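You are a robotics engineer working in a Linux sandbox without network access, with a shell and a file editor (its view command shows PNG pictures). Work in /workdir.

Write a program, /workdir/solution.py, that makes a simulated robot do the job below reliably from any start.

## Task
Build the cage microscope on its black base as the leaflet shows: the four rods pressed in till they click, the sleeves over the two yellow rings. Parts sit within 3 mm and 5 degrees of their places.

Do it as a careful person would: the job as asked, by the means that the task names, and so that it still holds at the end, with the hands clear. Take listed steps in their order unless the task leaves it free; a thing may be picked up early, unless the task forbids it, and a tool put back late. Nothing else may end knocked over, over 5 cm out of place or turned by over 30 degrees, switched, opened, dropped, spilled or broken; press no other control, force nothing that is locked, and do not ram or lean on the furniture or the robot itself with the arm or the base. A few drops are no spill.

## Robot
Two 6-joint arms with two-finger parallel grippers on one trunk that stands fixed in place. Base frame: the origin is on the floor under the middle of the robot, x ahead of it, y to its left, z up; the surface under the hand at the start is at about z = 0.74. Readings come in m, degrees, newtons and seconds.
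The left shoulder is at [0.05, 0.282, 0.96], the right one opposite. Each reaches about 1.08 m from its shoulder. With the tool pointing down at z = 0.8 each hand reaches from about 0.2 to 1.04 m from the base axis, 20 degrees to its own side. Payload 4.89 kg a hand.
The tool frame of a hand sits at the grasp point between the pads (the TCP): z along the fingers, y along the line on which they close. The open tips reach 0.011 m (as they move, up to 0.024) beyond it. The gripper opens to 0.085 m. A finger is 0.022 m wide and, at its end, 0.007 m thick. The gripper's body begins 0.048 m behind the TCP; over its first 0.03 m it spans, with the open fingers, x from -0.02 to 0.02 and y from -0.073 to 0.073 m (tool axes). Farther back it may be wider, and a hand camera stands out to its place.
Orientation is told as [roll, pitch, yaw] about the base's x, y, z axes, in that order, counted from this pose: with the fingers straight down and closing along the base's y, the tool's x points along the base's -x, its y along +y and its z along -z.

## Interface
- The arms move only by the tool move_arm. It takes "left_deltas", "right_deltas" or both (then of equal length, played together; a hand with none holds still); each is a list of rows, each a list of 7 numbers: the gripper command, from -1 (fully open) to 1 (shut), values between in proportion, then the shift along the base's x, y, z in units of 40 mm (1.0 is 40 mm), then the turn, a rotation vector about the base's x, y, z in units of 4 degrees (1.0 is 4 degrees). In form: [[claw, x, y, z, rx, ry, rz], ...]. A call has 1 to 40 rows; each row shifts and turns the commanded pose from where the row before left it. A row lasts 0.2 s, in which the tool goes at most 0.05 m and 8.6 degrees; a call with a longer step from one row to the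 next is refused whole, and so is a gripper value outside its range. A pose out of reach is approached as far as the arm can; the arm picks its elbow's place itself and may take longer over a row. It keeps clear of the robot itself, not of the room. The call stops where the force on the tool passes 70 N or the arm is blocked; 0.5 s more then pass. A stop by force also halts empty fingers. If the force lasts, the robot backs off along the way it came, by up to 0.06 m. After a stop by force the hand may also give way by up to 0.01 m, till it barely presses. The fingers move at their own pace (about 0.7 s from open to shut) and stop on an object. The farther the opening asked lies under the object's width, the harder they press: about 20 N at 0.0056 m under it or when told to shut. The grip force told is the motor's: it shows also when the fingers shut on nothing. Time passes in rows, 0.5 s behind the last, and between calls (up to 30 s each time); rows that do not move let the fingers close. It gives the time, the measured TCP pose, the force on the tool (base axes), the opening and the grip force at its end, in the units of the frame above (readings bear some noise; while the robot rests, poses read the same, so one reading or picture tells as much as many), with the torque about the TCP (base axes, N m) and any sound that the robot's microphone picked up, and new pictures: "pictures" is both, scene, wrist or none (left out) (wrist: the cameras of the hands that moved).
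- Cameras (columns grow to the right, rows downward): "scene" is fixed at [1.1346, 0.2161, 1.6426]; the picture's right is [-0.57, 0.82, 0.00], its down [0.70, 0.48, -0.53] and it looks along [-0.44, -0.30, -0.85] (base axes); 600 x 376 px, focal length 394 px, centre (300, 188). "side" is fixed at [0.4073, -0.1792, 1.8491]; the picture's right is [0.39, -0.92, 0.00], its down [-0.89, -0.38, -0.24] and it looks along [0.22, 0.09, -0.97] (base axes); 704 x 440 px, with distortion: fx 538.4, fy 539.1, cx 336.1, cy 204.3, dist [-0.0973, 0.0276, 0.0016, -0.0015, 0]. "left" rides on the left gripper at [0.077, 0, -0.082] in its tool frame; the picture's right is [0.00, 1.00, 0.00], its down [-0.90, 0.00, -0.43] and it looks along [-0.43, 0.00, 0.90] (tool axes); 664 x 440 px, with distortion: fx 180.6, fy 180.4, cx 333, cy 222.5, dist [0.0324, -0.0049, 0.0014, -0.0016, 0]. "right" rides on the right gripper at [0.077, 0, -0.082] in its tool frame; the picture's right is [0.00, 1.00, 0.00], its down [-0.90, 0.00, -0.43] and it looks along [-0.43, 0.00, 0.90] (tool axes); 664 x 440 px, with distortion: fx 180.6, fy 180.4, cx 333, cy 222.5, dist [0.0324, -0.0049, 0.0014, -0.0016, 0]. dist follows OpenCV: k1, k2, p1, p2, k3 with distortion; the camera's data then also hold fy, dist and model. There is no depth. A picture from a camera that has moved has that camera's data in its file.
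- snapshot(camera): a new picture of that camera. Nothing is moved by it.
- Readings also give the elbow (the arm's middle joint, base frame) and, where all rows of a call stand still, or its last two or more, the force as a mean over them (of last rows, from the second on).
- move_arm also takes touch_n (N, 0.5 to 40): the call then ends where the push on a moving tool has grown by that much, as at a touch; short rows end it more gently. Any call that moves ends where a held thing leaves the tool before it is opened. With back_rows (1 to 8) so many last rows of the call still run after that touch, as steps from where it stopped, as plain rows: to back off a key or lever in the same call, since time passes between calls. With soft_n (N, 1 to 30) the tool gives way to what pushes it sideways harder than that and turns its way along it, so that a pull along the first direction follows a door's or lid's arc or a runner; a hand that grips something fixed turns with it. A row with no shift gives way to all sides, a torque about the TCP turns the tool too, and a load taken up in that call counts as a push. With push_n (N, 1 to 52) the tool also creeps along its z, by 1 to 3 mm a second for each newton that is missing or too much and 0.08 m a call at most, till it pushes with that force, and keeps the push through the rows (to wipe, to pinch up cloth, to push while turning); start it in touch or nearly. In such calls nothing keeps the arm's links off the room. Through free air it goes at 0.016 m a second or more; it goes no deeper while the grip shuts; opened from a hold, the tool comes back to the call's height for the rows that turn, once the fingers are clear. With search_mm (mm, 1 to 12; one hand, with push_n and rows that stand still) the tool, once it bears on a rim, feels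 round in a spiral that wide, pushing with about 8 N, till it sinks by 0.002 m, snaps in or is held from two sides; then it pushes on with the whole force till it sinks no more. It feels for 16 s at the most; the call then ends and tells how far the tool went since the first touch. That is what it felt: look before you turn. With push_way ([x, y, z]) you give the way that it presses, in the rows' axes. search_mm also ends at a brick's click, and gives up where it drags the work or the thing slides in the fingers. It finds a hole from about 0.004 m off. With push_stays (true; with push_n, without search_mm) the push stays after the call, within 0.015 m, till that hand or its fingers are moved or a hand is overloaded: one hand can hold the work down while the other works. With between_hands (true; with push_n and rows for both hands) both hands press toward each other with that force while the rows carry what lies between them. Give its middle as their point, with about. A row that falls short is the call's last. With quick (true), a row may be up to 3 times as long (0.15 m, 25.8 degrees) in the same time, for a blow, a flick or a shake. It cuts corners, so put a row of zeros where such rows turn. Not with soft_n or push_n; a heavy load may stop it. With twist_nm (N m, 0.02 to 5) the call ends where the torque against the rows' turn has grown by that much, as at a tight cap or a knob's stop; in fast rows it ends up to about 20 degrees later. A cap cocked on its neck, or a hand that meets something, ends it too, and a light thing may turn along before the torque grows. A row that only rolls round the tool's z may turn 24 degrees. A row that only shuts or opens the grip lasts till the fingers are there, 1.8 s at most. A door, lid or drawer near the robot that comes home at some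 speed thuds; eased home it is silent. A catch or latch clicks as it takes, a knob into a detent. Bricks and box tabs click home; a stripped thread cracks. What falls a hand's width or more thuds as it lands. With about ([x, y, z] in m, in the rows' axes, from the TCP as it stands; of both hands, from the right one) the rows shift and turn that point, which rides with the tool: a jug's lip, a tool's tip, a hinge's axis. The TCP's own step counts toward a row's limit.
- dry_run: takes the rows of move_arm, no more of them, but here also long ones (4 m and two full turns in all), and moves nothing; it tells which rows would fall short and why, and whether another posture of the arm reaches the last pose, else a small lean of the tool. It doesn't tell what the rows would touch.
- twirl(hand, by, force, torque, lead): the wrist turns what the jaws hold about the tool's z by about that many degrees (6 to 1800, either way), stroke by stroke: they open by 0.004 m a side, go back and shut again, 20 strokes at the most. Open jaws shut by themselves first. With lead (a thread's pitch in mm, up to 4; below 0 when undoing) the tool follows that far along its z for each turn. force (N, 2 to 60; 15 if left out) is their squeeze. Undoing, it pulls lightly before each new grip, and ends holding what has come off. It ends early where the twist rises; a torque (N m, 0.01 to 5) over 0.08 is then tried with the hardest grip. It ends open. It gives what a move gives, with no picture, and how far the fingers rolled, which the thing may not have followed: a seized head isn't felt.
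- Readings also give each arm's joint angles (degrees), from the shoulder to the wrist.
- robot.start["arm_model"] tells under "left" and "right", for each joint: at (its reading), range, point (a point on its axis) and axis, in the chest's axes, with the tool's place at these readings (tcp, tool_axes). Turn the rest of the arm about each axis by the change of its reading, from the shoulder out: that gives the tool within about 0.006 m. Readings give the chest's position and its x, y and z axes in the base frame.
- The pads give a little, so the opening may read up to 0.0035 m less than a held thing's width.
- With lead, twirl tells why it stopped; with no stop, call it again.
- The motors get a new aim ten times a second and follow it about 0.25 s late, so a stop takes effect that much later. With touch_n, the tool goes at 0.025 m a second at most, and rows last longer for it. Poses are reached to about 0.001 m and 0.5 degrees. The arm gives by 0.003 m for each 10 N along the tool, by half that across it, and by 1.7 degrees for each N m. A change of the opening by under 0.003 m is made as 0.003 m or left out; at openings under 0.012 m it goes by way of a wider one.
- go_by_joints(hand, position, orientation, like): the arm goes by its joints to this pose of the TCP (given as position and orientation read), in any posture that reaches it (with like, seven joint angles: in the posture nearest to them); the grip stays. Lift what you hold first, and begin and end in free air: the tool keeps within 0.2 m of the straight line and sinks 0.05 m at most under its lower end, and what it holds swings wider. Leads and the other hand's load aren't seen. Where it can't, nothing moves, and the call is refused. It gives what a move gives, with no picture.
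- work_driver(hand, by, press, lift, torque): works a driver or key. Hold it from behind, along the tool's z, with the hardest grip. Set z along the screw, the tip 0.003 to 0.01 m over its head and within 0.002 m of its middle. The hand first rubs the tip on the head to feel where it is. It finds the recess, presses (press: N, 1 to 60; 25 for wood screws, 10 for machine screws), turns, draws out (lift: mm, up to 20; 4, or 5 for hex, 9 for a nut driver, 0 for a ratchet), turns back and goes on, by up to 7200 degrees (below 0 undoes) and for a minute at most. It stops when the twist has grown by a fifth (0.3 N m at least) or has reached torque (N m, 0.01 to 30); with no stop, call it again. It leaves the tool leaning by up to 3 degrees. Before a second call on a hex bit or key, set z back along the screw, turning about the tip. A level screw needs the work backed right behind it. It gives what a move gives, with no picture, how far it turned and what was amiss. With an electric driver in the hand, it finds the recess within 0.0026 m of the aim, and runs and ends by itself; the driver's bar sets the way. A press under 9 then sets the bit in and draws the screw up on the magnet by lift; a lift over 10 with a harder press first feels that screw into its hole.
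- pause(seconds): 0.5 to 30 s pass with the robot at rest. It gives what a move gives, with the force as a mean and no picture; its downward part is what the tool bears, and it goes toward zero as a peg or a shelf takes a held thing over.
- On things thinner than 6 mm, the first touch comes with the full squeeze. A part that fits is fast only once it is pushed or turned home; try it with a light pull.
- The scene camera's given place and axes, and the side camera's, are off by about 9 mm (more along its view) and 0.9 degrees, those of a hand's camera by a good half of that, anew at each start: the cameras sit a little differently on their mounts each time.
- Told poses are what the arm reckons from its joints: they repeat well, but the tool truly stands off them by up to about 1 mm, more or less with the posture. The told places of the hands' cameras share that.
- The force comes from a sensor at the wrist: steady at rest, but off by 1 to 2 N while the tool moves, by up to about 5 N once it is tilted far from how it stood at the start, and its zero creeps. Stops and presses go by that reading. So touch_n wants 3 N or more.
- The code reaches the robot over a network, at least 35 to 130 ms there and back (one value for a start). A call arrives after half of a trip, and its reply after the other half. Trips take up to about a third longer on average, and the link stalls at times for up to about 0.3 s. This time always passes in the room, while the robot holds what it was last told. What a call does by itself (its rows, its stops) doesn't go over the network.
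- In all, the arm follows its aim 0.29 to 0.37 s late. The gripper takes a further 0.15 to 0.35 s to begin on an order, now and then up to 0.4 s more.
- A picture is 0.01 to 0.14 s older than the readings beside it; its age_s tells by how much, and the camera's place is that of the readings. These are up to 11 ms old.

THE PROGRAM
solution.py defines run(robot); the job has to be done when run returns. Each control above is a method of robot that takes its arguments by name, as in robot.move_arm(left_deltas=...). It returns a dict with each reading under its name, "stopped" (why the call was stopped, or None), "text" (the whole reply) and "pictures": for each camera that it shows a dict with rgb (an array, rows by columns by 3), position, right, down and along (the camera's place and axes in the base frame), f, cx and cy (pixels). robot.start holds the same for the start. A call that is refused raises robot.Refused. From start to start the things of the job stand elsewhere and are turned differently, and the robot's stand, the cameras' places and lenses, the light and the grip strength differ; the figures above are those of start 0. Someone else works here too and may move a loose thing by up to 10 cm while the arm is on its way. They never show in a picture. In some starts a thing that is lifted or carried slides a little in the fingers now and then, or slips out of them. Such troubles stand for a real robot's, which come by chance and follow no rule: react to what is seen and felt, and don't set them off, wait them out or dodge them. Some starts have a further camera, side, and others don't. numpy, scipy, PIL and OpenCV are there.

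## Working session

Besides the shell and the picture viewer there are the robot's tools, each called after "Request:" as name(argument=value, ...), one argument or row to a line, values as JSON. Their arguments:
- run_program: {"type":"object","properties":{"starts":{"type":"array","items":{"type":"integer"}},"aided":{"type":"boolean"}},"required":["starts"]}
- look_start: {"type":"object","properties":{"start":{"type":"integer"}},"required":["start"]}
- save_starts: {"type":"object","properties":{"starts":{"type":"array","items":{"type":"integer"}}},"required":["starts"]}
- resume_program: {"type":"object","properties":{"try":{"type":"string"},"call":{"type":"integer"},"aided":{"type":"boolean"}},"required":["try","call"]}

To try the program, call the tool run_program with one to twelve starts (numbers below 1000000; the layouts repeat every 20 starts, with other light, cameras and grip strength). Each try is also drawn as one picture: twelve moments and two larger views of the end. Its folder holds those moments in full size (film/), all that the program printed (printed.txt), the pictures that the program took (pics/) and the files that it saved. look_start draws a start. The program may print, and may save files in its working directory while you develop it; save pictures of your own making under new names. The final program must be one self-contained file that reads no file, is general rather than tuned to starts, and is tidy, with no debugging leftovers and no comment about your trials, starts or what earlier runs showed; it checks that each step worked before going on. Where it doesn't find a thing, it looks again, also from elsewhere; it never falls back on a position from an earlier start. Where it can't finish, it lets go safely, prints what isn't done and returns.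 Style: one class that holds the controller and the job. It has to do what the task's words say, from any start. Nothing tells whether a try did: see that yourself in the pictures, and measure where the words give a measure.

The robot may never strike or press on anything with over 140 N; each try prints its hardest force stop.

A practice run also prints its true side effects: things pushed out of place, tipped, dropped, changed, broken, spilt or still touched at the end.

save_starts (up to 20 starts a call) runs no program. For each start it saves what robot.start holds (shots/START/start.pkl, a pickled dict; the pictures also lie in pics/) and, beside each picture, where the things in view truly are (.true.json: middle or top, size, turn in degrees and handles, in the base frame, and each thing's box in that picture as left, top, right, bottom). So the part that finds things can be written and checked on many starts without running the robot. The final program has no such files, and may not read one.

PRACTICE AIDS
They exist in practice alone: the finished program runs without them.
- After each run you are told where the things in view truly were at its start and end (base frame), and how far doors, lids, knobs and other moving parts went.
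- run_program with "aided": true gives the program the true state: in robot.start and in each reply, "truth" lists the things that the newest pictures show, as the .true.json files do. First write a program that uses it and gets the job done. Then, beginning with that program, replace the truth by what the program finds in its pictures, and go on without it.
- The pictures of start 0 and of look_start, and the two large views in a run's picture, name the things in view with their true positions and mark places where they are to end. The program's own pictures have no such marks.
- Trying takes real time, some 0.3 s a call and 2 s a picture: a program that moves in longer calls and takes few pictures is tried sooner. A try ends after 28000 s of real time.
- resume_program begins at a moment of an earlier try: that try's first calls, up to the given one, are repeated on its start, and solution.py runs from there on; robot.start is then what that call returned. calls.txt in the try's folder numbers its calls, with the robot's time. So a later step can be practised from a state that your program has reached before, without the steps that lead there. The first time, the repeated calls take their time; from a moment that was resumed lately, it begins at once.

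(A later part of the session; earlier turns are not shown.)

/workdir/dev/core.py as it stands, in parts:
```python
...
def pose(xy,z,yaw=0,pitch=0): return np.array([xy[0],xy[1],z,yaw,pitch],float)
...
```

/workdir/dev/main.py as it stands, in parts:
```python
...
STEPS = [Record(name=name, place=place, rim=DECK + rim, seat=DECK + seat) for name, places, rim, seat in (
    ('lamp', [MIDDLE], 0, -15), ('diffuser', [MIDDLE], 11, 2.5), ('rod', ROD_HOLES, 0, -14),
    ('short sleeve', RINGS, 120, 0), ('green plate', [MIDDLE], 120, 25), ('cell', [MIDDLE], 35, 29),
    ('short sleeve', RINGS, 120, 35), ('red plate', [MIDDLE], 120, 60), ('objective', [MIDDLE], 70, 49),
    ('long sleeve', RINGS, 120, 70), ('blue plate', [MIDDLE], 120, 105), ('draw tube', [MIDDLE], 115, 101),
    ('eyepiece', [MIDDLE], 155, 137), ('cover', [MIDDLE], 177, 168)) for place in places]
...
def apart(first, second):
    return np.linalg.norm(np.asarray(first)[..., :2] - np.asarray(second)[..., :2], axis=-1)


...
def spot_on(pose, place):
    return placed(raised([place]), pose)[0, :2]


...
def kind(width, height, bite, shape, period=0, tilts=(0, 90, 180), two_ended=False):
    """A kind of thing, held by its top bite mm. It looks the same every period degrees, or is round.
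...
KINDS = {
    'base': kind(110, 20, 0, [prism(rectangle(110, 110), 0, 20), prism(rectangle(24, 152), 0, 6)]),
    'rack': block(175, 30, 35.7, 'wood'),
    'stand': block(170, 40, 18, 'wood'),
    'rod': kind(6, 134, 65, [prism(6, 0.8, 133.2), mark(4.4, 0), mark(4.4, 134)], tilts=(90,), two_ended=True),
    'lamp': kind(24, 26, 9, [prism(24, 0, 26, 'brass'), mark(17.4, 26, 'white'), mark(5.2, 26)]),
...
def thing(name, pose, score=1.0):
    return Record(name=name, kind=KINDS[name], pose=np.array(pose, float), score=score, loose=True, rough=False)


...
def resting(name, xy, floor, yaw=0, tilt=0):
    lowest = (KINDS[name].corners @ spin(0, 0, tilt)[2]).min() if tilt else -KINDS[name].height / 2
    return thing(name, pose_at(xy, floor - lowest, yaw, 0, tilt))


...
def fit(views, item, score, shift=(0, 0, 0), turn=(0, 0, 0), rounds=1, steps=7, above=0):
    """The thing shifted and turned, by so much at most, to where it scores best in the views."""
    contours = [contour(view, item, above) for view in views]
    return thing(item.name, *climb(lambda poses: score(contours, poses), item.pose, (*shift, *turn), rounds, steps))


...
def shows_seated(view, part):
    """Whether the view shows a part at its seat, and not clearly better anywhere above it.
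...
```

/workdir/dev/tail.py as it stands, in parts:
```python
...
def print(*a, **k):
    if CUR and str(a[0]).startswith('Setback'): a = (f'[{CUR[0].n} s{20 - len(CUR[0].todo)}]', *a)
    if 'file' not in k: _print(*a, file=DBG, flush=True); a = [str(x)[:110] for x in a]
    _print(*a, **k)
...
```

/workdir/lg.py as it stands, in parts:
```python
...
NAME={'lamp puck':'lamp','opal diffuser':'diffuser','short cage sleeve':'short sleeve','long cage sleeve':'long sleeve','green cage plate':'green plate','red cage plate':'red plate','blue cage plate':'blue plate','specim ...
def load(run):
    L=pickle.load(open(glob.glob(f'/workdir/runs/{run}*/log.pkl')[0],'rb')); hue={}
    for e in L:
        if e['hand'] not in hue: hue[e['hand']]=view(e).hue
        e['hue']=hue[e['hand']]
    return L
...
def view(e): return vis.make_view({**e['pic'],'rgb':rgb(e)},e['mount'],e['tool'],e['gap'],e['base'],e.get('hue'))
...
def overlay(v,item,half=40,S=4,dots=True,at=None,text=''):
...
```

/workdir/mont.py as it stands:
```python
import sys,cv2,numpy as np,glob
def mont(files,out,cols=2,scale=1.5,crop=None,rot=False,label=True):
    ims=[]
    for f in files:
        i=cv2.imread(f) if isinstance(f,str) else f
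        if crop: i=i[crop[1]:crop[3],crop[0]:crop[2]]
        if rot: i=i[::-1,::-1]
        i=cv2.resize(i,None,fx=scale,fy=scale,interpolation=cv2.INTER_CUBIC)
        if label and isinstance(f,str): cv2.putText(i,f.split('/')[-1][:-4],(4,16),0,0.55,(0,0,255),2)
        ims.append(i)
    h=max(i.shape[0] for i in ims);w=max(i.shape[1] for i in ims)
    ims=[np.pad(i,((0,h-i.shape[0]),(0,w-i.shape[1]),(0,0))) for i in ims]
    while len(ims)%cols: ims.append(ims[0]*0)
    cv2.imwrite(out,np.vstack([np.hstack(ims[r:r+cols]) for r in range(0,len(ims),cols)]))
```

```bash
cd /workdir && sed -n 334,430p dev/vis.py; cat dev/tail.py; cat dev/x_over.py; cat lg.py; cat build.sh
```

```text
def project(view, points):
    local = (points - view.origin) @ view.axes.T
    x, y = np.moveaxis(np.clip(local[..., :2] / np.maximum(local[..., 2:], 1.0), -2.2, 2.2), -1, 0)
    k1, k2, p1, p2, k3 = view.dist[:5]
    r2 = x * x + y * y
    radial = 1 + r2 * (k1 + r2 * (k2 + r2 * k3))
    bent = np.stack([x * radial + 2 * p1 * x * y + p2 * (r2 + 2 * x * x),
                     y * radial + 2 * p2 * x * y + p1 * (r2 + 2 * y * y)], -1)
    return bent * view.focal + view.centre


def sample(image, pixels):
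    return cv2.remap(image, np.asarray(pixels, np.float32), None, cv2.INTER_LINEAR)


def mounted(view, mount):
    """The view with its camera shifted and turned on its mount."""
    origin, axes = view.told
    turn = Rotation.from_rotvec(mount[3:], degrees=True).as_matrix()
    return changed(view, origin=origin + mount[:3] @ axes, axes=turn.T @ axes)


def masked(view, bodies):
    """The view less the pixels that these convex bodies cover."""
    clear = view.clear.copy()
    for corners in bodies:
        hull = cv2.convexHull(project(view, corners).round().astype(np.int32))
        cv2.polylines(cv2.fillConvexPoly(clear, hull, 0), [hull], True, 0, 2)
    return changed(view, clear=clear)


def make_view(picture, mount, tool, gap, middle, hue=None):
    """A picture with its camera, the pixels that the hand leaves clear, and its colours relative to the table.

    The table's hue, from an earlier view, tells it from things that stand in front of it.
    """
    told = np.array(picture['position']) * 1e3, np.array([picture[k] for k in ('right', 'down', 'along')])
    rgb = np.asarray(picture['rgb'], np.float32) + 6
    view = Record(told=told, focal=np.array([picture['f'], picture.get('fy', picture['f'])]), rgb=rgb,
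                  centre=np.array([picture['cx'], picture['cy']]), dist=picture.get('dist', np.zeros(5)),
                  clear=np.ones(rgb.shape[:2], np.float32))
    view = masked(mounted(view, mount), tool[0] + hand_blocks(gap)[:7] @ tool[1].T)

    pixels = project(view, level_grid(*(BAY + middle[:2]), 8, TABLE))
    on_table = sample(rgb, pixels)[sample(view.clear, pixels) > 0.99]
    if hue is not None:
        on_table = on_table[np.abs(unit(on_table) - hue).max(-1) < 0.02]
    table = np.median(on_table if len(on_table) else rgb[view.clear > 0], axis=0)
    view.hue = unit(table)
    small = cv2.resize(rgb / table, None, fx=0.25, fy=0.25, interpolation=cv2.INTER_AREA)
    level = small.mean(-1, keepdims=True)
    plain = (np.abs(small / level - 1).max(-1, keepdims=True) < 0.06) & (np.abs(np.log(level)) < 0.3)
    weight = cv2.GaussianBlur(plain.astype(np.float32), (0, 0), 8)[..., None]
    light = (cv2.GaussianBlur(small * plain, (0, 0), 8) + 0.02) / (weight + 0.02)
    ratio = rgb / table / cv2.resize(light, view.clear.shape[::-1])
    red, green, blue = np.moveaxis(ratio, -1, 0) / (ratio.mean(-1) + 0.1)
    view.tint = np.dstack([np.log(ratio.mean(-1)), red - green, blue - (red + green) / 2])
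    view.soft = cv2.GaussianBlur(np.sqrt(ratio), (0, 0), 0.7)
    return view


def likeness(tint, low, high):
    excess = np.maximum(low - tint, tint - high) / COLOUR_SLACK
    return np.clip(1 - excess.max(-1), 0, 1)


# ---------------------------------------------------------------- the base and the cameras' mounts

def find_base(view):
    """The pose at which the view is most like a dark square with two bright rings, and how like."""
    grid = level_grid((350, -450), (1050, 400), 2.0, DECK)
    seen = sample(view.rgb[..., :2].min(-1), project(view, grid))
    results = []
    for yaw in range(-20, 21, 2):
        local = level_grid((-70, -70), (71, 71), 2.0, 0) @ spin(yaw)
        pattern = 0.5 * (np.abs(local).max(-1) > 55) + sum(np.abs(apart(local, ring) - 8.3) < 1.8 for ring in RINGS)
        match = cv2.matchTemplate(seen, cv2.GaussianBlur(pattern.astype(np.float32), (0, 0), 0.8), cv2.TM_CCOEFF_NORMED)
        results.append((pose_at(grid[35:-35, 35:-35].reshape(-1, 3)[match.argmax()], DECK, yaw), match.max()))
    return max(results, key=lambda result: result[1])


def yellowness(view):
    return view.rgb[..., :2].min(-1) - view.rgb[..., 2]


def find_rings(view, base):
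    """The pixels of the two yellow rings' middles, or None unless both rings show whole."""
    yellow = cv2.GaussianBlur(yellowness(view), (0, 0), 1.0)

    def ring_score(middles):
        points = raised(np.vstack([circle(r, middle) for middle in middles for r in (7.3, 8.3, 9.3)]))
        return lambda poses: sample(yellow, project(view, placed(points, poses))).mean(1)

    base, _ = climb(ring_score(RINGS), base, (24, 24, 0, 0, 0, 0), 1, steps=33)
    middles = []
    for ring in RINGS:


# DEBUG
import pickle, time, traceback
np.set_printoptions(precision=1, suppress=True, linewidth=200)
cv2.setNumThreads(1)
DBG = open('dbg.txt', 'w')
_print = print
CUR = []
def print(*a, **k):
    if CUR and str(a[0]).startswith('Setback'): a = (f'[{CUR[0].n} s{20 - len(CUR[0].todo)}]', *a)
    if 'file' not in k: _print(*a, file=DBG, flush=True); a = [str(x)[:110] for x in a]
    _print(*a, **k)
class Debug(MicroscopeBuilder):
    def __init__(self, robot):
        self.log = []; self.n = 0; self.tag = []; self.truth = None; CUR.append(self)
        super().__init__(robot)
    def say(self, *a):
        print(f"[{self.n} t{self.state['time_s']:.0f} {(self.hand or '-')[0]}]", *a, flush=True, file=DBG)
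    def play(self, rows, **o):
        self.n += 1
        try: return super().play(rows, **o)
        except RuntimeError: self.say('at', self.here(), self.tag, self.force(), round(self.opening(), 1), [l[:200] for l in self.state['text'].splitlines() if 'out of reach' in l or 'would meet' in l]); raise
        finally:
            h = [l for l in self.state['text'].splitlines() if l.startswith('heard')]
            if h: self.say(*h)
    def look(self):
        self.n += 1
        r = self.robot.snapshot(camera=self.hand); pic = r['pictures'][self.hand]
        self.truth = r.get('truth')
        self.log.append(dict(n=self.n, pic={k: (cv2.imencode('.png', v)[1] if k == 'rgb' else v) for k, v in pic.items()}, hand=self.hand, mount=self.mount[self.hand], tool=self.tool(), gap=self.opening(), base=self.base[self.hand], truth=self.truth, tag=list(self.tag), step=20 - len(self.todo),
                             held=self.held and (self.held.item.name, self.held.foot.copy(), self.held.lean), things=self.listing(),
                             memo=dict(aim=dict(self.aim), trim=dict(self.trim), gap=dict(self.gap), mount=dict(self.mount), base=dict(self.base))))
        view = make_view(pic, self.mount[self.hand], self.tool(), self.opening(), self.base[self.hand], self.hue.get(self.hand))
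        self.hue.setdefault(self.hand, view.hue)
        return view
    def listing(self): return [(t.name, t.pose.copy(), None, t.loose, t.score) for t in self.things]
    def brief(self, t): return f'{t.name} {t.pose} s{t.score:.2f} e{getattr(t, "evidence", 0):.0f}'
def wrap(name, after=None):
    f = getattr(MicroscopeBuilder, name)
    def g(self, *a, **k):
        tag = self.tag; tag.append(name)
        try:
            n = self.n; r = f(self, *a, **k)
            if after: after(self, n, r, *a)
            return r
        finally: tag.pop()
    setattr(Debug, name, g)
wrap('calibrate_hand', lambda s, n, r, h: s.say('cal', s.mount[h], s.base[h][:4]))
wrap('take_stock', lambda s, n, r, *a: s.say('stock', {k: s.lacking(k) for k in KINDS if k != 'base' and s.lacking(k)}))
wrap('inspect', lambda s, n, r, h, *a: s.say('inspect', s.brief(h), '->', 'decoy' if s.doubts and s.doubts[-1][0] is h else s.brief(s.things[-1])))
wrap('pick', lambda s, n, r, *a: s.say('picked', 'ROUGH' * s.held.item.rough, s.held.item.name, s.held.item.pose, s.here()[3:], s.held.foot, round(s.opening(), 1)))
wrap('draw_rod', lambda s, n, r, *a: s.say('drew rod', s.held.item.pose, s.held.foot))
wrap('sight_rod', lambda s, n, r, *a: s.say('sighted', s.held.foot, round(s.held.lean, 1)))
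wrap('feel', lambda s, n, r, xy, *a: s.say('  in after', s.n - n - 3, s.foot()[:2] - xy, s.held.foot))
wrap('lower_to', lambda s, n, r, z: s.say('  down', r, round(s.foot()[2] - z, 1), s.force()))
_into = MicroscopeBuilder.lower_into
def into(self, step):
    try: return _into(self, step)
    except RuntimeError as e: self.say('at lower_into', e, self.here(), self.holds()); raise
Debug.lower_into = into
for name in ('fit_part', 'search', 'survey', 'travel', 'enter_rod'): wrap(name)
for name in ('set_down', 'return_rod', 'recover', 'hand_over', 'take_off_plate'): wrap(name, lambda s, n, r, *a, name=name: s.say('did', name, s.here(), s.brief(s.things[-1])))
_seated = shows_seated
def shows_seated(view, part):
    r = _seated(view, part)
    if not r: CUR[0].say('NOT seated', part.name)
    return r
def run(robot):
    x = Debug(robot); t = time.process_time()
    try: x.run()
    except Exception: traceback.print_exc(file=__import__('sys').stdout)
    print('cpu', round(time.process_time() - t))
    pickle.dump(x.log, open('log.pkl', 'wb'))

class Dropper(Debug):
    def __init__(self, robot):
        super().__init__(robot)
        self.rng = np.random.default_rng(int(robot.start['pictures']['scene']['rgb'].sum()))
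        self.plan = [self.rng.random() < (0.65 if s.place == MIDDLE else 0.2) for s in STEPS]
    def lower_into(self, step):
        k = 20 - len(self.todo)
        if self.plan[k]:
            self.plan[k] = False
            entry = self.entry(self.hand, step); off = self.rng.normal(0, 1, 2) * self.rng.choice([1, 3, 6])
            self.travel(self.pose_with_foot_at(entry[:2] + off, step.rim + 20, entry[3]))
            self.check_hold()
            self.grip(self.opening() + 8); self.n += 1
            self.state = self.robot.pause(seconds=0.5)
            raise RuntimeError(f'DROP {step.name} off {off}')
        return super().lower_into(step)
Debug = Dropper
import pickle,glob,numpy as np,cv2,sys
sys.path.insert(0,'/workdir/dev')
np.set_printoptions(precision=1,suppress=True,linewidth=200)
import vis
from mont import mont
NAME={'lamp puck':'lamp','opal diffuser':'diffuser','short cage sleeve':'short sleeve','long cage sleeve':'long sleeve','green cage plate':'green plate','red cage plate':'red plate','blue cage plate':'blue plate','specimen cell':'cell','cage objective':'objective','draw tube':'draw tube','cage eyepiece':'eyepiece','eyepiece cover':'cover'}
def load(run):
    L=pickle.load(open(glob.glob(f'/workdir/runs/{run}*/log.pkl')[0],'rb')); hue={}
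    for e in L:
        if e['hand'] not in hue: hue[e['hand']]=view(e).hue
        e['hue']=hue[e['hand']]
    return L
def rgb(e): return cv2.imdecode(e['pic']['rgb'],1)
def view(e): return vis.make_view({**e['pic'],'rgb':rgb(e)},e['mount'],e['tool'],e['gap'],e['base'],e.get('hue'))
def things(e):
    out=[]
    for name,pose,rest,loose,score in e['things']:
        t=vis.thing(name,pose) if len(pose)==6 else vis.resting(name,pose,pose[2],pose[3],0 if rest=='upright' else 90)
        t.loose=loose; t.score=score; t.sure=rest is True; out.append(t)
    return out
def bgr(e,label=True):
    im=rgb(e)[::-1,::-1,::-1].copy()
    if label: cv2.putText(im,f"{e['n']} {e['hand'][0]} {str(e['tag'][-1:])[:20]}",(4,16),0,0.5,(0,0,255),1)
    return im
def overlay(v,item,half=40,S=4,dots=True,at=None,text=''):
    m=vis.project(v,item.pose[:3] if at is None else np.array(at,float)).astype(int)-half; m=np.clip(m,-590,900)
    im=np.pad(v.rgb-6,((600,900),(600,900),(0,0)))[m[1]+600:m[1]+600+2*half,m[0]+600:m[0]+600+2*half,::-1]
    im=cv2.resize((255*(im/255)**.8).astype(np.uint8),None,fx=S,fy=S,interpolation=cv2.INTER_CUBIC)
    if dots and item:
        c=vis.contour(v,item); px=vis.project(v,vis.placed(c.points,item.pose))
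        for p,w,k in zip(px,c.coloured,c.crisp):
            if w or k: cv2.circle(im,tuple(int(q) for q in((p-m+.5)*S-.5).round()),1,(0,0,255) if w else (255,255,0),-1)
    im=im[::-1,::-1].copy(); cv2.putText(im,text,(2,12),0,0.4,(255,0,255),1); return im
def crop(e,p,half=50,S=4): return overlay(view(e),None,half,S,at=p,text=str(e['n']))
def show(L,ns,cols=2,scale=1): mont([bgr(e) for e in L if e['n'] in ns],'/workdir/v/a.png',cols,scale)
if __name__=='__main__':
    L=load(sys.argv[1]); a,b=int(sys.argv[2]),int(sys.argv[3]); ns=[e['n'] for e in L if a<=e['n']<=b]; print(ns); show(L,ns,2,float(sys.argv[4]) if len(sys.argv)>4 else 1)
#!/bin/bash
cd /workdir; cat dev/vis.py dev/job.py > dev/main.py
if [ "$1" = final ]; then cp dev/main.py solution.py; else cat dev/main.py dev/tail.py $1 > solution.py; fi
python3 -m py_compile solution.py
```

```bash
cd /workdir && ls runs | tail -12; for d in runs/036*; do echo == $d; grep -v -E "decoy|stock|heard|down |in after" $d/dbg.txt | cut -c1-190 | head -70; done 2>/dev/null | head -150
```

```text
033_start71
033_start72
033_start73
033_start74
033_start75
033_start76
034_start68
035_start68
036_start121
036_start122
036_start123
036_start125
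== runs/036_start121
[25 t48 r] cal [ 0.1 -4.   6.3 -0.1 -0.   0.2] [ 665.6 -169.7  760.     0. ]
[48 t96 l] cal [ 9.2 -1.6 -1.7 -0.8 -0.4 -0.1] [ 665.3 -169.7  760.    -0. ]
[56 t131 r] picked  lamp [ 576.1 -411.1  753.     0.     0.     0. ] [0. 0. 0.] [ 0.2  0.  41.5] 24.0
[59 s0] Setback: DROP lamp off [3.3 3.1].
[61 t138 r] NOT seated lamp
[63 t141 r] NOT seated lamp
[65 t144 r] NOT seated lamp
[72 t158 r] inspect lamp [ 665.6 -169.7  773.     0.     0.     0. ] s1.00 e0 -> lamp [ 666.9 -168.5  772.   264.4    0.    90. ] s0.31 e11
[72 t158 r] did recover [ 665.6 -169.7  833.    80.     0.     0. ] lamp [ 666.9 -168.5  772.   264.4    0.    90. ] s0.31 e11
[79 t172 r] picked  lamp [ 668.3 -165.6  772.    77.     0.   -90. ] [ 77.   0. -35.] [-16.1  -0.   30. ] 24.8
[90 s0] Setback: the lamp is not where it was.
[106 t240 r] inspect lamp [756.9 -36.9 752.   83.7   0.   90. ] s0.83 e0 -> lamp [757.2 -36.3 752.  264.2   0.   90. ] s0.77 e54
[106 t240 r] did recover [756.9 -36.9 817.   80.    0.    0. ] lamp [757.2 -36.3 752.  264.2   0.   90. ] s0.77 e54
[113 t256 r] picked  lamp [757.2 -35.2 752.   84.1   0.  -90. ] [ 84.1   0.  -35. ] [-15.7  -0.   30.4] 23.6
[127 t295 l] picked  lamp [755.2 -31.1 753.    0.    0.    0. ] [0. 0. 0.] [-0.   0.  40.9] 23.6
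[143 t329 r] picked  diffuser [ 500.1 -346.7  745.5    0.     0.     0. ] [0. 0. 0.] [-0.4  0.  25.4] 30.4
[146 s1] Setback: DROP diffuser off [ 1.1 -0.8].
[148 t337 r] did recover [ 666.3 -170.5  861.4    0.     0.     0. ] diffuser [ 665.6 -169.7  768.     0.     0.     0. ] s1.00 e0
[159 t360 l] drew rod [583.8 130.4 813.    0.    0.    0.8] [-0.1  0.  93.4]
[165 t374 l] sighted [  0.3   0.  117.1] 0.2
[195 t432 l] drew rod [628.7 130.2 813.    0.    0.    0.8] [-1.   0.  93.2]
[217 t477 l] drew rod [673.8 130.2 813.    0.    0.    0.8] [ 0.3 -0.  92.3]
[223 t493 l] sighted [ -2.1   0.  108.3] -1.4
[250 t547 l] drew rod [718.8 130.2 813.    0.    0.    0.8] [-0.6 -0.  93.1]
[251 t549 l] at [675.  -16.8 910.7 -23.6   0.1   0.2] ['enter_rod', 'travel'] [-0.1  0.7  0.3] 0.0 []
[251 s5] Setback: stopped in row 8 (left hand): the held thing left the tool; the commanded pose is now the measured one.
[266 t576 l] inspect rod [ 638.9  -29.2  748.9 -104.3   -8.8   92.9] s0.80 e0 -> rod [ 638.9  -29.2  748.9 -105.1  -10.5   92.1] s0.73 e34
[266 t576 l] did recover [638.9 -29.2 817.   80.    0.    0. ] rod [ 638.9  -29.2  748.9 -105.1  -10.5   92.1] s0.73 e34
[274 t590 l] picked  rod [641.8 -20.3 748.9  74.7 -15.   87.9] [ 74.7 -15.    0. ] [51.9 -0.  21.9] 6.0
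[287 t613 l] picked  rod [756.2 -14.8 743.   90.4   0.   90. ] [90.4  0.   0. ] [32.2  0.  20.8] 6.0
[296 t643 r] did hand_over [ 557.6  -10.5 1050.8    0.     0.     0. ] rod [ 645.3 -189.7  813.     0.     0.     0. ] s0.70 e0
[302 t657 r] sighted [-0.8  0.  94.2] -1.0
[327 t703 r] picked  short sleeve [ 570.8 -237.2  752.5    0.     0.     0. ] [0. 0. 0.] [ 0.3  0.  34.7] 13.9
[349 t755 l] picked  short sleeve [621.5  -9.5 752.5   0.    0.    0. ] [0. 0. 0.] [-0.1  0.  34.2] 13.9
[368 t796 l] picked  green plate [519.6 -72.4 745.  -85.5   0.    0. ] [-85.5   0.    0. ] [ 0.   0.  22.3] 54.0
[371 s8] Setback: DROP green plate off [-14.4  -0.2].
[427 t930 r] did recover [ 792.6 -199.7  930.     0.     0.     0. ] short sleeve [ 645.4 -149.7  772.5   -0.     0.     0. ] s1.00 e0
Stopped: no green plate is to be seen. Not done: green plate, cell, short sleeve, short sleeve, red plate, objective, long sleeve, long sleeve, blue plate, draw tube, eyepiece, cover
cpu 60
== runs/036_start122
[25 t50 r] cal [ 0.2  0.8 -5.4 -0.1 -0.  -0.3] [ 614.5 -169.9  760.    -0. ]
[48 t99 l] cal [-2.5 -2.4 -2.  -0.2 -0.6 -0.4] [ 615.6 -169.6  760.     0.1]
[55 t127 l] picked  lamp [ 714.7 -185.4  753.     0.     0.     0. ] [0. 0. 0.] [ 0.  -0.  41.2] 24.1
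[73 t161 l] picked  diffuser [ 440.9 -161.3  745.5    0.     0.     0. ] [0. 0. 0.] [-0.4  0.  25.7] 30.4
[76 s1] Setback: DROP diffuser off [-2.1  1.5].
[78 t168 l] NOT seated diffuser
[80 t171 l] NOT seated diffuser
[82 t174 l] NOT seated diffuser
[101 t220 r] inspect diffuser [ 569.8 -150.5  765.5    0.     0.     0. ] s0.94 e0 -> diffuser [ 569.8 -150.8  764.7    0.     0.   180. ] s0.89 e113
[101 t220 r] did recover [ 569.8 -150.5  825.5   80.     0.     0. ] diffuser [ 569.8 -150.8  764.7    0.     0.   180. ] s0.89 e113
[108 t236 r] picked  diffuser [ 571.3 -150.9  764.7    0.     0.   180. ] [  0.   0. -35.] [ 3.  -0.  18.6] 30.4
[123 t272 r] picked  diffuser [ 506.6 -146.1  755.2   24.6    0.   -90. ] [ 24.6   0.  -35. ] [-11.7   0.   23.7] 30.4
[135 s1] Setback: the diffuser is not where it was.
[149 t335 l] inspect diffuser [701.6 -46.7 744.7   0.    0.  180. ] s0.92 e0 -> diffuser [703.3 -46.5 745.5   0.    0.    0. ] s0.92 e56
[149 t335 l] did recover [701.6 -46.7 817.   80.    0.    0. ] diffuser [703.3 -46.5 745.5   0.    0.    0. ] s0.92 e56
[156 t352 l] picked  diffuser [703.1 -46.6 745.5   0.    0.    0. ] [0. 0. 0.] [-0.2  0.  25.9] 30.1
[174 t386 l] drew rod [533.3 130.4 813.    0.    0.    0.9] [ 0.3  0.  92.5]
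[197 t437 l] drew rod [578.5 130.5 813.    0.    0.    0.8] [ 0.6  0.  93.6]
[203 t449 l] sighted [ -0.6  -0.  128.5] -0.6
[230 t503 l] drew rod [623.5 130.2 813.    0.    0.    0.8] [ 0.   0.  93.2]
[252 t551 l] drew rod [668.7 130.4 813.    0.    0.    1.3] [ 0.6 -0.  93.4]
[278 t607 l] picked  short sleeve [540.1 -75.9 752.5   0.    0.    0. ] [0. 0. 0.] [-0.3  0.  34.2] 14.0
[297 t649 l] picked  short sleeve [594.5  78.9 752.5   0.    0.    0. ] [0. 0. 0.] [-0.3 -0.  34.6] 14.0
[314 t691 r] picked  green plate [ 488.2 -235.9  745.   -15.3    0.     0. ] [-15.3   0.    0. ] [ 0.4  0.  22.9] 53.9
[317 s8] Setback: DROP green plate off [1.3 1.1].
[319 t699 r] NOT seated green plate
[321 t702 r] NOT seated green plate
[323 t705 r] NOT seated green plate
[330 t718 r] inspect green plate [ 614.5 -169.9  885.    -0.     0.     0. ] s1.00 e0 -> green plate [ 616.6 -168.7  885.    -0.3    0.     0. ] s0.85 e105
[330 t718 r] did recover [ 614.5 -169.9  945.    80.     0.     0. ] green plate [ 616.6 -168.7  885.    -0.3    0.     0. ] s0.85 e105
[337 t735 r] picked  green plate [ 616.4 -168.7  885.    -0.5    0.     0. ] [-0.5  0.   0. ] [-0.  -0.  22.5] 53.9
[353 t765 r] picked  cell [ 496.4 -389.2  747.5    0.     0.     0. ] [0. 0. 0.] [-0.1 -0.  34.2] 26.9
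[368 t796 l] picked  short sleeve [485.6 113.2 752.5   0.    0.    0. ] [0. 0. 0.] [-0.3 -0.  34.6] 14.0
[384 t834 l] picked  short sleeve [648.5 214.2 752.5   0.    0.    0. ] [0. 0. 0.] [-0.2  0.  34.9] 13.6
[400 t871 l] picked  red plate [603.8  -0.9 745.   38.5   0.    0. ] [38.5  0.   0. ] [ 0.3 -0.  22.4] 53.9
[417 t910 r] picked  objective [ 521.4 -303.8  756.5    0.     0.     0. ] [0. 0. 0.] [-0.1 -0.  46. ] 26.2
[420 s13] Setback: DROP objective off [ 0.6 -1. ].
[422 t918 r] did recover [ 615.  -170.9  962.2   -0.     0.     0. ] objective [ 614.5 -169.9  825.5   -0.     0.     0. ] s1.00 e0
[430 t938 l] picked  long sleeve [637.8 -76.7 757.5 -75.    0.    0. ] [-75.   0.   0.] [ 0.3 -0.  44.9] 13.6
[433 s14] Setback: DROP long sleeve off [ 3.  -2.5].
[435 t946 l] NOT seated long sleeve
[437 t948 l] NOT seated long sleeve
[439 t951 l] NOT seated long sleeve
[453 t983 r] inspect long sleeve [ 679.2 -241.3  747.   262.     0.    90. ] s0.93 e0 -> long sleeve [ 679.3 -240.9  747.   262.3    0.    90. ] s0.88 e28
[453 t983 r] did recover [ 679.2 -241.3  817.    80.     0.     0. ] long sleeve [ 679.3 -240.9  747.   262.3    0.    90. ] s0.88 e28
[460 t996 r] picked  long sleeve [ 679.7 -235.4  747.    80.    15.   -90. ] [80. 15.  0.] [-24.2  -0.   23.1] 13.6
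[473 t1030 l] picked  long sleeve [690.5 -36.8 747.    0.    0.  -90. ] [  0.   0. -35.] [-16.7   0.   36.3] 13.6
[485 t1059 l] picked  long sleeve [673.3 -32.2 757.5   0.    0.    0. ] [0. 0. 0.] [-0.2 -0.  45.2] 13.6
[501 t1091 l] picked  long sleeve [548.4  63.1 757.5   0.    0.    0. ] [0. 0. 0.] [-0.5 -0.  44.8] 13.6
[517 t1124 l] picked  blue plate [474.   33.4 745.  -12.3   0.    0. ] [-12.3   0.    0. ] [ 0.  -0.  22.3] 53.9
[537 t1170 r] picked  draw tube [ 679.6 -283.9  767.     0.     0.     0. ] [0. 0. 0.] [-0.   0.  55.9] 29.7
[540 s17] Setback: DROP draw tube off [-0.6  0.8].
[542 t1178 r] did recover [ 613.9 -169.   995.9   -0.     0.     0. ] draw tube [ 614.5 -169.9  888.    -0.     0.     0. ] s1.00 e0
[549 t1190 r] picked  eyepiece [ 710.5 -390.8  760.     0.     0.     0. ] [0. 0. 0.] [ 0.4 -0.  45.2] 28.7
[550 t1192 r] at [ 664.8 -284.3  852.3   -0.1    0.3   -0.3] ['fit_part', 'travel'] [ 0.6 -0.3 -0.5] 0.0 []
[550 t1192 r] at lower_into stopped in row 7 (right hand): the held thing left the tool; the commanded pose is now the measured one [ 664.8 -284.3  852.3   -0.1    0.3   -0.3] False
[550 s18] Setback: stopped in row 7 (right hand): the held thing left the tool; the commanded pose is now the measured one.
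[565 t1225 r] inspect eyepiece [ 681.8 -324.3  760.     0.     0.     0. ] s0.97 e0 -> eyepiece [ 681.4 -324.   760.     0.     0.     0. ] s0.88 e68
[565 t1225 r] did recover [ 681.8 -324.3  820.    80.     0.     0. ] eyepiece [ 681.4 -324.   760.     0.     0.     0. ] s0.88 e68
[572 t1243 r] picked  eyepiece [ 681.3 -324.2  760.     0.     0.     0. ] [0. 0. 0.] [ 0.1 -0.  45.4] 28.7
[589 t1280 l] picked  cover [468.9 -80.8 746.    0.    0.    0. ] [0. 0. 0.] [ 0.6  0.  25.3] 35.3
[592 s19] Setback: DROP cover off [-2.1  1. ].
[594 t1288 l] did recover [ 614.1 -168.6 1027.3    0.1    0.     0. ] cover [ 615.6 -169.6  934.     0.1    0.     0. ] s1.00 e0
The microscope is built.
cpu 70
== runs/036_start123
[25 t47 r] cal [-2.1 -1.4  9.5 -0.6  0.1 -0.2] [ 613.6 -119.4  760.     0.1]
[48 t94 l] cal [ 1.4 -2.4 -2.4 -0.5 -0.4  0.3] [ 615.8 -119.5  760.     0. ]
[56 t126 r] picked  lamp [ 657.  -319.2  753.     0.     0.     0. ] [0. 0. 0.] [-0.2 -0.  41.4] 23.5
[59 s0] Setback: DROP lamp off [-1.8 -0.9].
[61 t134 r] did recover [ 611.6 -120.3  866.4    0.1    0.     0. ] lamp [ 613.6 -119.4  758.     0.1    0.     0. ] s1.00 e0
[68 t145 r] picked  diffuser [ 678.5 -246.   745.5    0.     0.     0. ] [0. 0. 0.] [-0.4  0.  25.5] 30.0
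[71 s1] Setback: DROP diffuser off [4.1 8.7].
[73 t152 r] did recover [ 617.3 -110.6  861.5    0.1    0.     0. ] diffuser [ 613.6 -119.4  768.     0.1    0.     0. ] s1.00 e0
[84 t176 l] drew rod [533.9 180.8 813.    0.    0.    1.3] [ 0.4  0.  93.1]
[107 t224 l] drew rod [578.9 180.7 813.    0.    0.    0.8] [ 0.6 -0.  93.3]
[129 t269 l] drew rod [624.  180.7 813.    0.    0.    0.9] [ 0.   0.  93.7]
[152 t316 l] drew rod [669.3 180.7 813.    0.    0.    1.2] [ 0.1 -0.  93.1]
[172 t354 l] picked  short sleeve [531.5 -60.8 752.5 -15.    0.    0. ] [-15.   0.   0.] [-0.2  0.  34.4] 14.0
[189 t392 r] picked  short sleeve [ 529.6 -239.   752.5    0.     0.     0. ] [0. 0. 0.] [-0.8  0.  34.4] 14.0
[206 t432 l] picked  green plate [584.7  64.1 745.    9.1   0.    0. ] [9.1 0.  0. ] [ 0.3  0.  22.5] 54.0
[209 s8] Setback: DROP green plate off [10.5  5.3].
[247 t513 r] inspect green plate [ 610.5 -105.5  787.   296.8    0.    90. ] s0.60 e0 -> green plate [ 605.6 -109.5  781.1  124.8    4.6   91.2] s0.64 e11
[247 t513 r] did recover [ 610.5 -105.5  868.1   80.     0.     0. ] green plate [ 605.6 -109.5  781.1  124.8    4.6   91.2] s0.64 e11
[253 s8] Setback: the fingers missed the green plate.
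[274 t579 r] inspect green plate [ 610.3 -100.4  787.   131.6    0.    90. ] s0.73 e0 -> green plate [ 607.7 -102.3  791.6  132.4   10.4   89.9] s0.90 e47
[274 t579 r] did recover [ 610.3 -100.4  868.1   80.     0.     0. ] green plate [ 607.7 -102.3  791.6  132.4   10.4   89.9] s0.90 e47
[281 t599 r] picked  green plate [ 607.9 -102.4  791.6  -47.7  -10.4  -89.9] [-47.7 -10.4 -35. ] [-13.4   0.   21.1] 54.0
[294 t633 l] picked  green plate [574.1  41.3 745.  -31.5   0.    0. ] [-31.5   0.    0. ] [ 0.2 -0.  22.1] 54.0
[311 t670 r] picked  cell [ 705.3 -430.1  747.5    0.     0.     0. ] [0. 0. 0.] [ 0.3  0.  34.5] 26.7
[326 t702 l] picked  short sleeve [501.5   7.6 752.5   0.    0.    0. ] [0. 0. 0.] [-0.3  0.  34.9] 13.5
[342 t736 l] picked  short sleeve [432.  194.4 752.5   0.    0.    0. ] [0. 0. 0.] [ 0.1 -0.  34.5] 13.5
[358 t772 l] picked  red plate [659.9 283.2 745.  -20.    0.    0. ] [-20.   0.   0.] [ 0.4  0.  22.7] 54.0
[361 s12] Setback: DROP red plate off [-8.3 -1.3].
[363 t782 l] NOT seated red plate
[365 t785 l] NOT seated red plate
[367 t788 l] NOT seated red plate
[374 t800 l] inspect red plate [ 615.8 -119.5  885.     0.     0.     0. ] s1.00 e0 -> red plate [ 607.5 -120.7  885.    -0.3    0.     0. ] s0.93 e143
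[374 t800 l] did recover [ 615.8 -119.5  945.    80.     0.     0. ] red plate [ 607.5 -120.7  885.    -0.3    0.     0. ] s0.93 e143
[381 t816 l] picked  red plate [ 607.5 -120.8  885.    -0.3    0.     0. ] [-0.3  0.   0. ] [-0.2 -0.  22.9] 54.0
[397 t845 l] picked  objective [481.9 -43.3 756.5   0.    0.    0. ] [0. 0. 0.] [ 0.2  0.  45.7] 26.7
[400 s13] Setback: DROP objective off [-0.5 -0.7].
[402 t853 l] did recover [ 615.5 -120.2  960.1    0.     0.     0. ] objective [ 615.8 -119.5  825.5    0.     0.     0. ] s1.00 e0
[409 t864 l] picked  long sleeve [ 526.7 -104.7  757.5    0.     0.     0. ] [0. 0. 0.] [-0.1  0.  44.7] 14.0
[425 t894 l] picked  long sleeve [726.6 112.3 757.5   0.    0.    0. ] [0. 0. 0.] [ 0.1  0.  44.2] 14.0
[441 t926 l] picked  blue plate [689.8   4.6 745.   18.6   0.    0. ] [18.6  0.   0. ] [-0.2  0.  22.2] 54.0
[457 t959 r] picked  draw tube [ 642.8 -420.4  767.     0.     0.     0. ] [0. 0. 0.] [-0.1  0.  55.9] 29.5
[460 s17] Setback: DROP draw tube off [-3.7 -3. ].
[462 t968 r] did recover [ 609.8 -122.3  995.9    0.1    0.     0. ] draw tube [ 613.6 -119.4  888.     0.1    0.     0. ] s1.00 e0
```

```bash
cd /workdir && export OMP_NUM_THREADS=1 OPENBLAS_NUM_THREADS=1 && cat > q20.py <<'E'
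from lg import *
ims=[]
for run,ns in (('036_start123',(61,73,402,462)),('036_start121',(148,)),('036_start122',(422,542,594))):
    L=load(run)
    for e in L:
        if e['n'] in ns:
            st=vis.STEPS[e['step']]; b=e['base']
            part=vis.resting(st.name,vis.spot_on(b,st.place),st.seat,b[3])
            v=view(e)
            ims.append(overlay(v,part,45,4,text=f"{run[-3:]} {e['n']} {st.name}"))
            print(run,e['n'],st.name,[(t['name'],np.round(t.get('middle',t.get('top')),4),t.get('turn')) for t in e['truth'] if NAME.get(t['name'])==st.name] if isinstance(e['truth'],list) else e['truth'])
mont(ims,'/workdir/v/a.png',4,1)
E
python3 q20.py
```

```text
Traceback (most recent call last):
  File "/workdir/q20.py", line 11, in <module>
    print(run,e['n'],st.name,[(t['name'],np.round(t.get('middle',t.get('top')),4),t.get('turn')) for t in e['truth'] if NAME.get(t['name'])==st.name] if isinstance(e['truth'],list) else e['truth'])
                                         ~~~~~~~~^^^^^^^^^^^^^^^^^^^^^^^^^^^^^^^^
TypeError: unsupported operand type(s) for *: 'NoneType' and 'float'
```

```bash
cd /workdir && export OMP_NUM_THREADS=1 OPENBLAS_NUM_THREADS=1 && cat > q20.py <<'E'
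from lg import *
ims=[]
for run,ns in (('036_start123',(61,73,402,462)),('036_start121',(148,)),('036_start122',(422,542,594))):
    L=load(run)
    for e in L:
        if e['n'] in ns:
            st=vis.STEPS[e['step']]; b=e['base']
            part=vis.resting(st.name,vis.spot_on(b,st.place),st.seat,b[3])
            v=view(e)
            ims.append(overlay(v,part,45,4,text=f"{run[-3:]} {e['n']} {st.name}"))
            print(run,e['n'],st.name,[t for t in e['truth'] if NAME.get(t['name'])==st.name])
mont(ims,'/workdir/v/a.png',4,1)
E
python3 q20.py
```

```text
036_start123 61 lamp [{'name': 'lamp puck', 'centre': [0.615, -0.12, 0.765], 'size': [0.024, 0.024, 0.026], 'yaw': 53.0, 'tilt': 47, 'foot_top_z': [0.744, 0.787]}]
036_start123 73 diffuser [{'name': 'opal diffuser', 'centre': [0.654, -0.037, 0.745], 'size': [0.031, 0.031, 0.011], 'yaw': 178.0, 'tilt': 0, 'foot_top_z': [0.74, 0.751]}]
036_start123 402 objective [{'name': 'cage objective', 'centre': [0.615, -0.121, 0.825], 'size': [0.027, 0.027, 0.033], 'yaw': 99.0, 'tilt': 0, 'foot_top_z': [0.809, 0.842]}]
036_start123 462 draw tube [{'name': 'draw tube', 'centre': [0.61, -0.123, 0.902], 'size': [0.03, 0.03, 0.054], 'yaw': 35.0, 'tilt': 0, 'foot_top_z': [0.875, 0.929]}]
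036_start121 148 diffuser [{'name': 'opal diffuser', 'centre': [0.668, -0.172, 0.772], 'size': [0.031, 0.031, 0.011], 'yaw': 8.0, 'tilt': 28, 'foot_top_z': [0.757, 0.787]}]
036_start122 422 objective [{'name': 'cage objective', 'centre': [0.615, -0.169, 0.825], 'size': [0.027, 0.027, 0.033], 'yaw': 83.0, 'tilt': 0, 'foot_top_z': [0.809, 0.842]}]
036_start122 542 draw tube [{'name': 'draw tube', 'centre': [0.616, -0.17, 0.888], 'size': [0.03, 0.03, 0.054], 'yaw': -79.0, 'tilt': 0, 'foot_top_z': [0.861, 0.915]}]
036_start122 594 cover [{'name': 'eyepiece cover', 'centre': [0.614, -0.17, 0.937], 'size': [0.036, 0.036, 0.012], 'yaw': 44.0, 'tilt': 16, 'foot_top_z': [0.925, 0.95]}]
```

View /workdir/v/a.png

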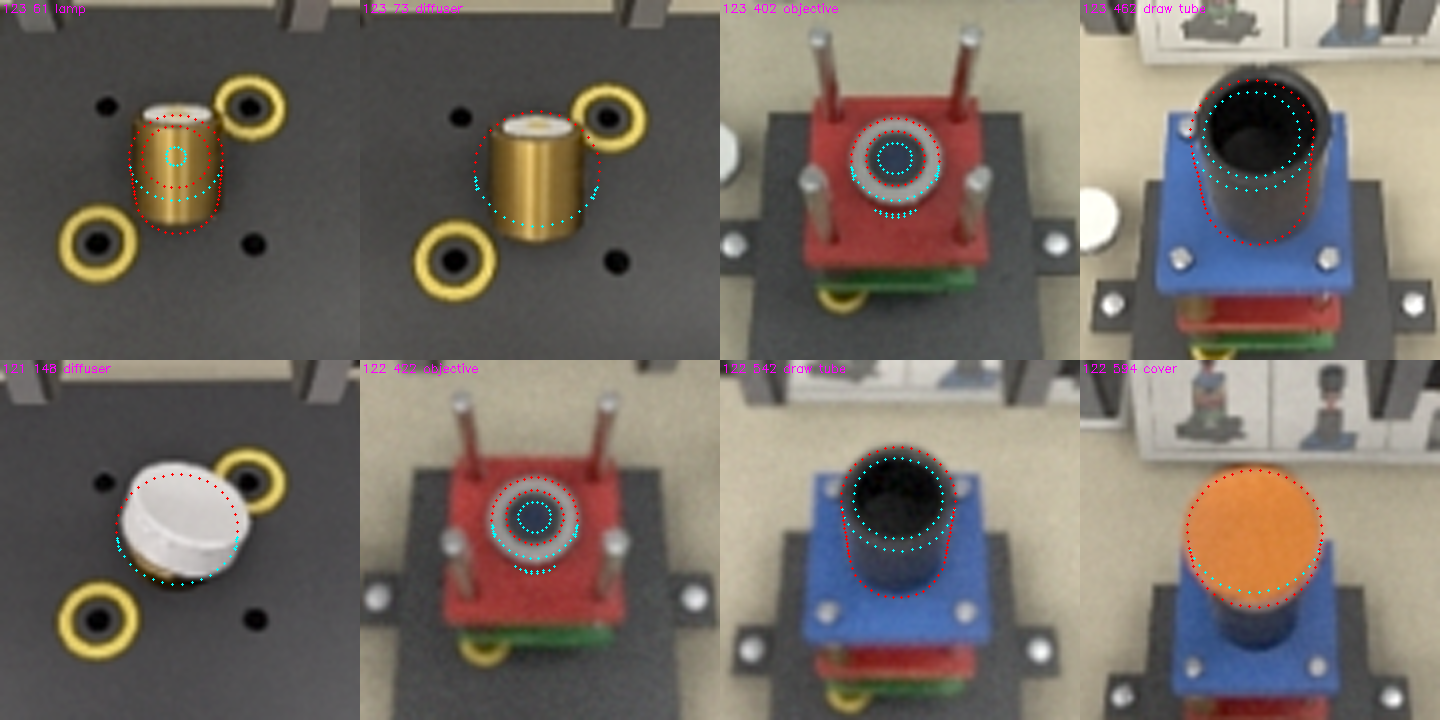

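```bash
cd /workdir && export OMP_NUM_THREADS=1 OPENBLAS_NUM_THREADS=1 && cat > q21.py <<'E'
from lg import *
import os,sys
D=[]
for d in sorted(glob.glob('runs/0[23][0-9]_*/log.pkl')):
    run=d.split('/')[1]
    if run[:3]<'027': continue
    try: L=load(run+'/'[:0])
    except Exception as ex: print(run,ex); continue
    for e in L:
        if e['tag'][-1:] in (['fit_part'],['recover']) and e['step']<20 and e['truth']:
            st=vis.STEPS[e['step']]
            if st.name=='rod': continue
            b=e['base']; part=vis.resting(st.name,vis.spot_on(b,st.place),st.seat,b[3])
            pos,ax=e['tool']
            if vis.apart(pos,part.pose)>12 or e['held'] or abs(e['gap']-vis.KINDS[st.name].width-5)>4.5: continue
            T=[t for t in e['truth'] if NAME.get(t['name'])==st.name]
            err=min([(np.linalg.norm(np.array(t['centre'])*1e3-part.pose[:3]),t['tilt']) for t in T],default=(99,0))
            D.append(dict(run=run,e=e,err=err))
pickle.dump(D,open('seat.pkl','wb'))
from collections import Counter
print(Counter((vis.STEPS[d['e']['step']].name,d['err'][0]<2.7 and d['err'][1]%180<4) for d in D))
E
time python3 q21.py
```

```text
Counter({('short sleeve', True): 161, ('long sleeve', True): 73, ('lamp', True): 44, ('diffuser', True): 44, ('green plate', True): 39, ('cell', True): 38, ('red plate', True): 37, ('objective', True): 36, ('blue plate', True): 36, ('draw tube', True): 34, ('eyepiece', True): 34, ('cover', True): 33, ('cell', False): 13, ('short sleeve', np.False_): 12, ('cover', np.False_): 10, ('red plate', False): 10, ('green plate', False): 8, ('diffuser', np.False_): 8, ('lamp', np.False_): 7, ('draw tube', np.False_): 5, ('long sleeve', np.False_): 4, ('eyepiece', False): 2, ('objective', False): 1, ('blue plate', False): 1})
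real	0m9.682s
user	0m4.177s
sys	0m2.322s
```

```bash
cd /workdir && export OMP_NUM_THREADS=1 OPENBLAS_NUM_THREADS=1 && cat > q22.py <<'E'
from lg import *
from collections import defaultdict
D=pickle.load(open('seat.pkl','rb'))
R=defaultdict(list)
def tumble(views,item,score,reaches,above):
    for reach in reaches:
        item=vis.fit(views,item,score,shift=[reach]*3,rounds=2,above=above)
        item=vis.fit(views,item,score,turn=[reach*90/max(item.kind.width,item.kind.height)]*3,rounds=2,above=above)
    return item
for d in D:
    e=d['e']; st=vis.STEPS[e['step']]
    if st.place!=vis.MIDDLE or 'plate' in st.name: continue
    b=e['base']; part=vis.resting(st.name,b,st.seat,b[3]); v=view(e)
    c=vis.fit([v],part,vis.colour_score,(1,1,0),steps=3,above=st.rim).score
    s=vis.fit([v],part,vis.edge_score,(1.2,1.2,0),rounds=2,above=st.rim)
    riv=max((tumble([v],vis.thing(st.name,part.pose+up*vis.UP),vis.edge_score,(4,2,1),st.rim) for up in (0,6)),key=lambda t:t.score)
    R[st.name].append((bool(d['err'][0]<2.7 and d['err'][1]%180<4),c,s.score,s.score/riv.score,d['run'],e['n'],d['err'],vis.shows_seated(v,part)))
np.set_printoptions(precision=2)
for k,r in R.items():
    P=np.array([x[1:4] for x in r if x[0]])
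    print(k,len(P),'colour',np.percentile(P[:,0],[0,5,50]),'edge',np.percentile(P[:,1],[0,5,50]),'ratio',np.percentile(P[:,2],[0,5,50]))
    for x in r:
        if not x[0] and (x[1]>0.1 or x[-1]): print('    neg',np.array(x[1:4]),x[4:6],np.array(x[6]),x[7])
E
time python3 q22.py
```

```text
lamp 44 colour [0.62 0.66 0.8 ] edge [0.3  0.3  0.37] ratio [0.98 0.98 0.99]
    neg [0.18 0.13 0.51] ('036_start121', 61) [ 7.14 45.  ] False
    neg [0.23 0.14 0.47] ('036_start121', 63) [ 7.14 45.  ] False
    neg [0.2  0.14 0.67] ('036_start121', 65) [ 7.14 45.  ] False
    neg [0.14 0.16 0.65] ('036_start123', 61) [ 7.17 47.  ] True
diffuser 44 colour [0.66 0.72 0.84] edge [0.31 0.33 0.4 ] ratio [0.81 0.82 0.9 ]
    neg [0.82 0.4  0.79] ('036_start121', 148) [ 5.19 28.  ] True
    neg [0.2  0.19 0.7 ] ('036_start123', 73) [94.57  0.  ] True
cell 38 colour [0.7  0.73 0.81] edge [0.24 0.25 0.28] ratio [0.96 0.97 0.97]
    neg [0.79 0.31 0.99] ('030_start109', 407) [2.64 5.  ] True
objective 36 colour [0.83 0.87 0.91] edge [0.26 0.27 0.32] ratio [0.92 0.92 0.94]
    neg [0.73 0.29 0.95] ('030_start109', 593) [1.61 5.  ] True
draw tube 34 colour [0.61 0.65 0.73] edge [0.26 0.26 0.29] ratio [0.97 0.97 0.99]
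    neg [0.11 0.09 0.59] ('030_start109', 654) [153.77 180.  ] False
    neg [0.61 0.29 0.96] ('030_start109', 710) [1.9 4. ] True
    neg [0.73 0.23 0.76] ('036_start123', 462) [14.91  0.  ] True
eyepiece 34 colour [0.8  0.83 0.88] edge [0.19 0.2  0.21] ratio [0.96 0.97 0.99]
    neg [0.72 0.18 0.88] ('030_start109', 729) [2.59 4.  ] True
    neg [0.34 0.16 0.74] ('036_start123', 474) [23.16  0.  ] True
cover 33 colour [0.73 0.85 0.87] edge [0.19 0.2  0.22] ratio [0.81 0.83 0.86]
    neg [0.85 0.19 0.74] ('036_start122', 594) [ 3.41 16.  ] True
real	0m46.777s
user	0m46.441s
sys	0m0.408s
```

```bash
cd /workdir && export OMP_NUM_THREADS=1 OPENBLAS_NUM_THREADS=1 && cat > q23.py <<'E'
from lg import *
from collections import defaultdict
D=pickle.load(open('seat.pkl','rb'))
R=defaultdict(list)
def tumble(views,item,score,reaches,above):
    for reach in reaches:
        item=vis.fit(views,item,score,shift=[reach]*3,rounds=2,above=above)
        item=vis.fit(views,item,score,turn=[reach*90/max(item.kind.width,item.kind.height)]*3,rounds=2,above=above)
    return item
ims=[]
for d in D:
    e=d['e']; st=vis.STEPS[e['step']]
    if st.name not in('diffuser','cover'): continue
    b=e['base']; part=vis.resting(st.name,b,st.seat,b[3]); v=view(e)
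    c=vis.fit([v],part,vis.colour_score,(1,1,0),steps=3).score
    s=vis.fit([v],part,vis.edge_score,(1.2,1.2,0),rounds=2)
    riv=max((tumble([v],vis.thing(st.name,part.pose+up*vis.UP),vis.edge_score,(4,2,1),0) for up in (0,6)),key=lambda t:t.score)
    ok=bool(d['err'][0]<2.7 and d['err'][1]%180<4)
    R[st.name].append((ok,c,s.score,s.score/riv.score,d['run'],e['n'],d['err'],vis.shows_seated(v,part),riv.pose-part.pose))
    if (not ok and c>.3) or len(R[st.name])<3: ims+= [overlay(v,s,40,4,text=str(ok)),overlay(v,riv,40,4,at=s.pose[:3],text='rival')]
np.set_printoptions(precision=2)
for k,r in R.items():
    P=np.array([x[1:4] for x in r if x[0]])
    print(k,len(P),'colour',np.percentile(P[:,0],[0,5,50]),'edge',np.percentile(P[:,1],[0,5,50]),'ratio',np.percentile(P[:,2],[0,5,50]))
    print(np.percentile([x[8] for x in r if x[0]],[0,50,100],axis=0))
    for x in r:
        if not x[0] and (x[1]>0.1 or x[7]): print('    neg',np.array(x[1:4]),x[4:6],np.array(x[6]),x[7],x[8])
mont(ims,'/workdir/v/a.png',4,1)
E
time python3 q23.py
```

```text
diffuser 44 colour [0.66 0.72 0.84] edge [0.31 0.33 0.41] ratio [0.83 0.84 0.92]
[[ -5.13  -0.8    2.33  -4.33  -5.51 -20.66]
 [ -2.4    0.     4.67   0.39  -1.18   0.  ]
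 [ -0.67   0.8    8.53   7.48   5.9    2.36]]
    neg [0.82 0.41 0.81] ('036_start121', 148) [ 5.19 28.  ] True [-0.93 -1.47  7.33  2.75  6.89 -2.16]
    neg [0.2  0.19 0.76] ('036_start123', 73) [94.57  0.  ] True [ -0.33   0.07  -1.4    0.39  21.05 -17.51]
cover 33 colour [0.62 0.69 0.87] edge [0.19 0.2  0.22] ratio [0.81 0.82 0.85]
[[ -4.27  -1.    -0.67 -10.2  -18.53 -24.99]
 [ -2.67  -0.4    2.47   4.59  -2.21 -21.08]
 [  0.47   1.53   4.67  16.15  18.53  -1.02]]
    neg [0.91 0.2  0.76] ('036_start122', 594) [ 3.41 16.  ] True [ -4.8    0.8    8.4   -3.4   11.9  -15.98]
real	0m10.378s
user	0m10.054s
sys	0m0.347s
```

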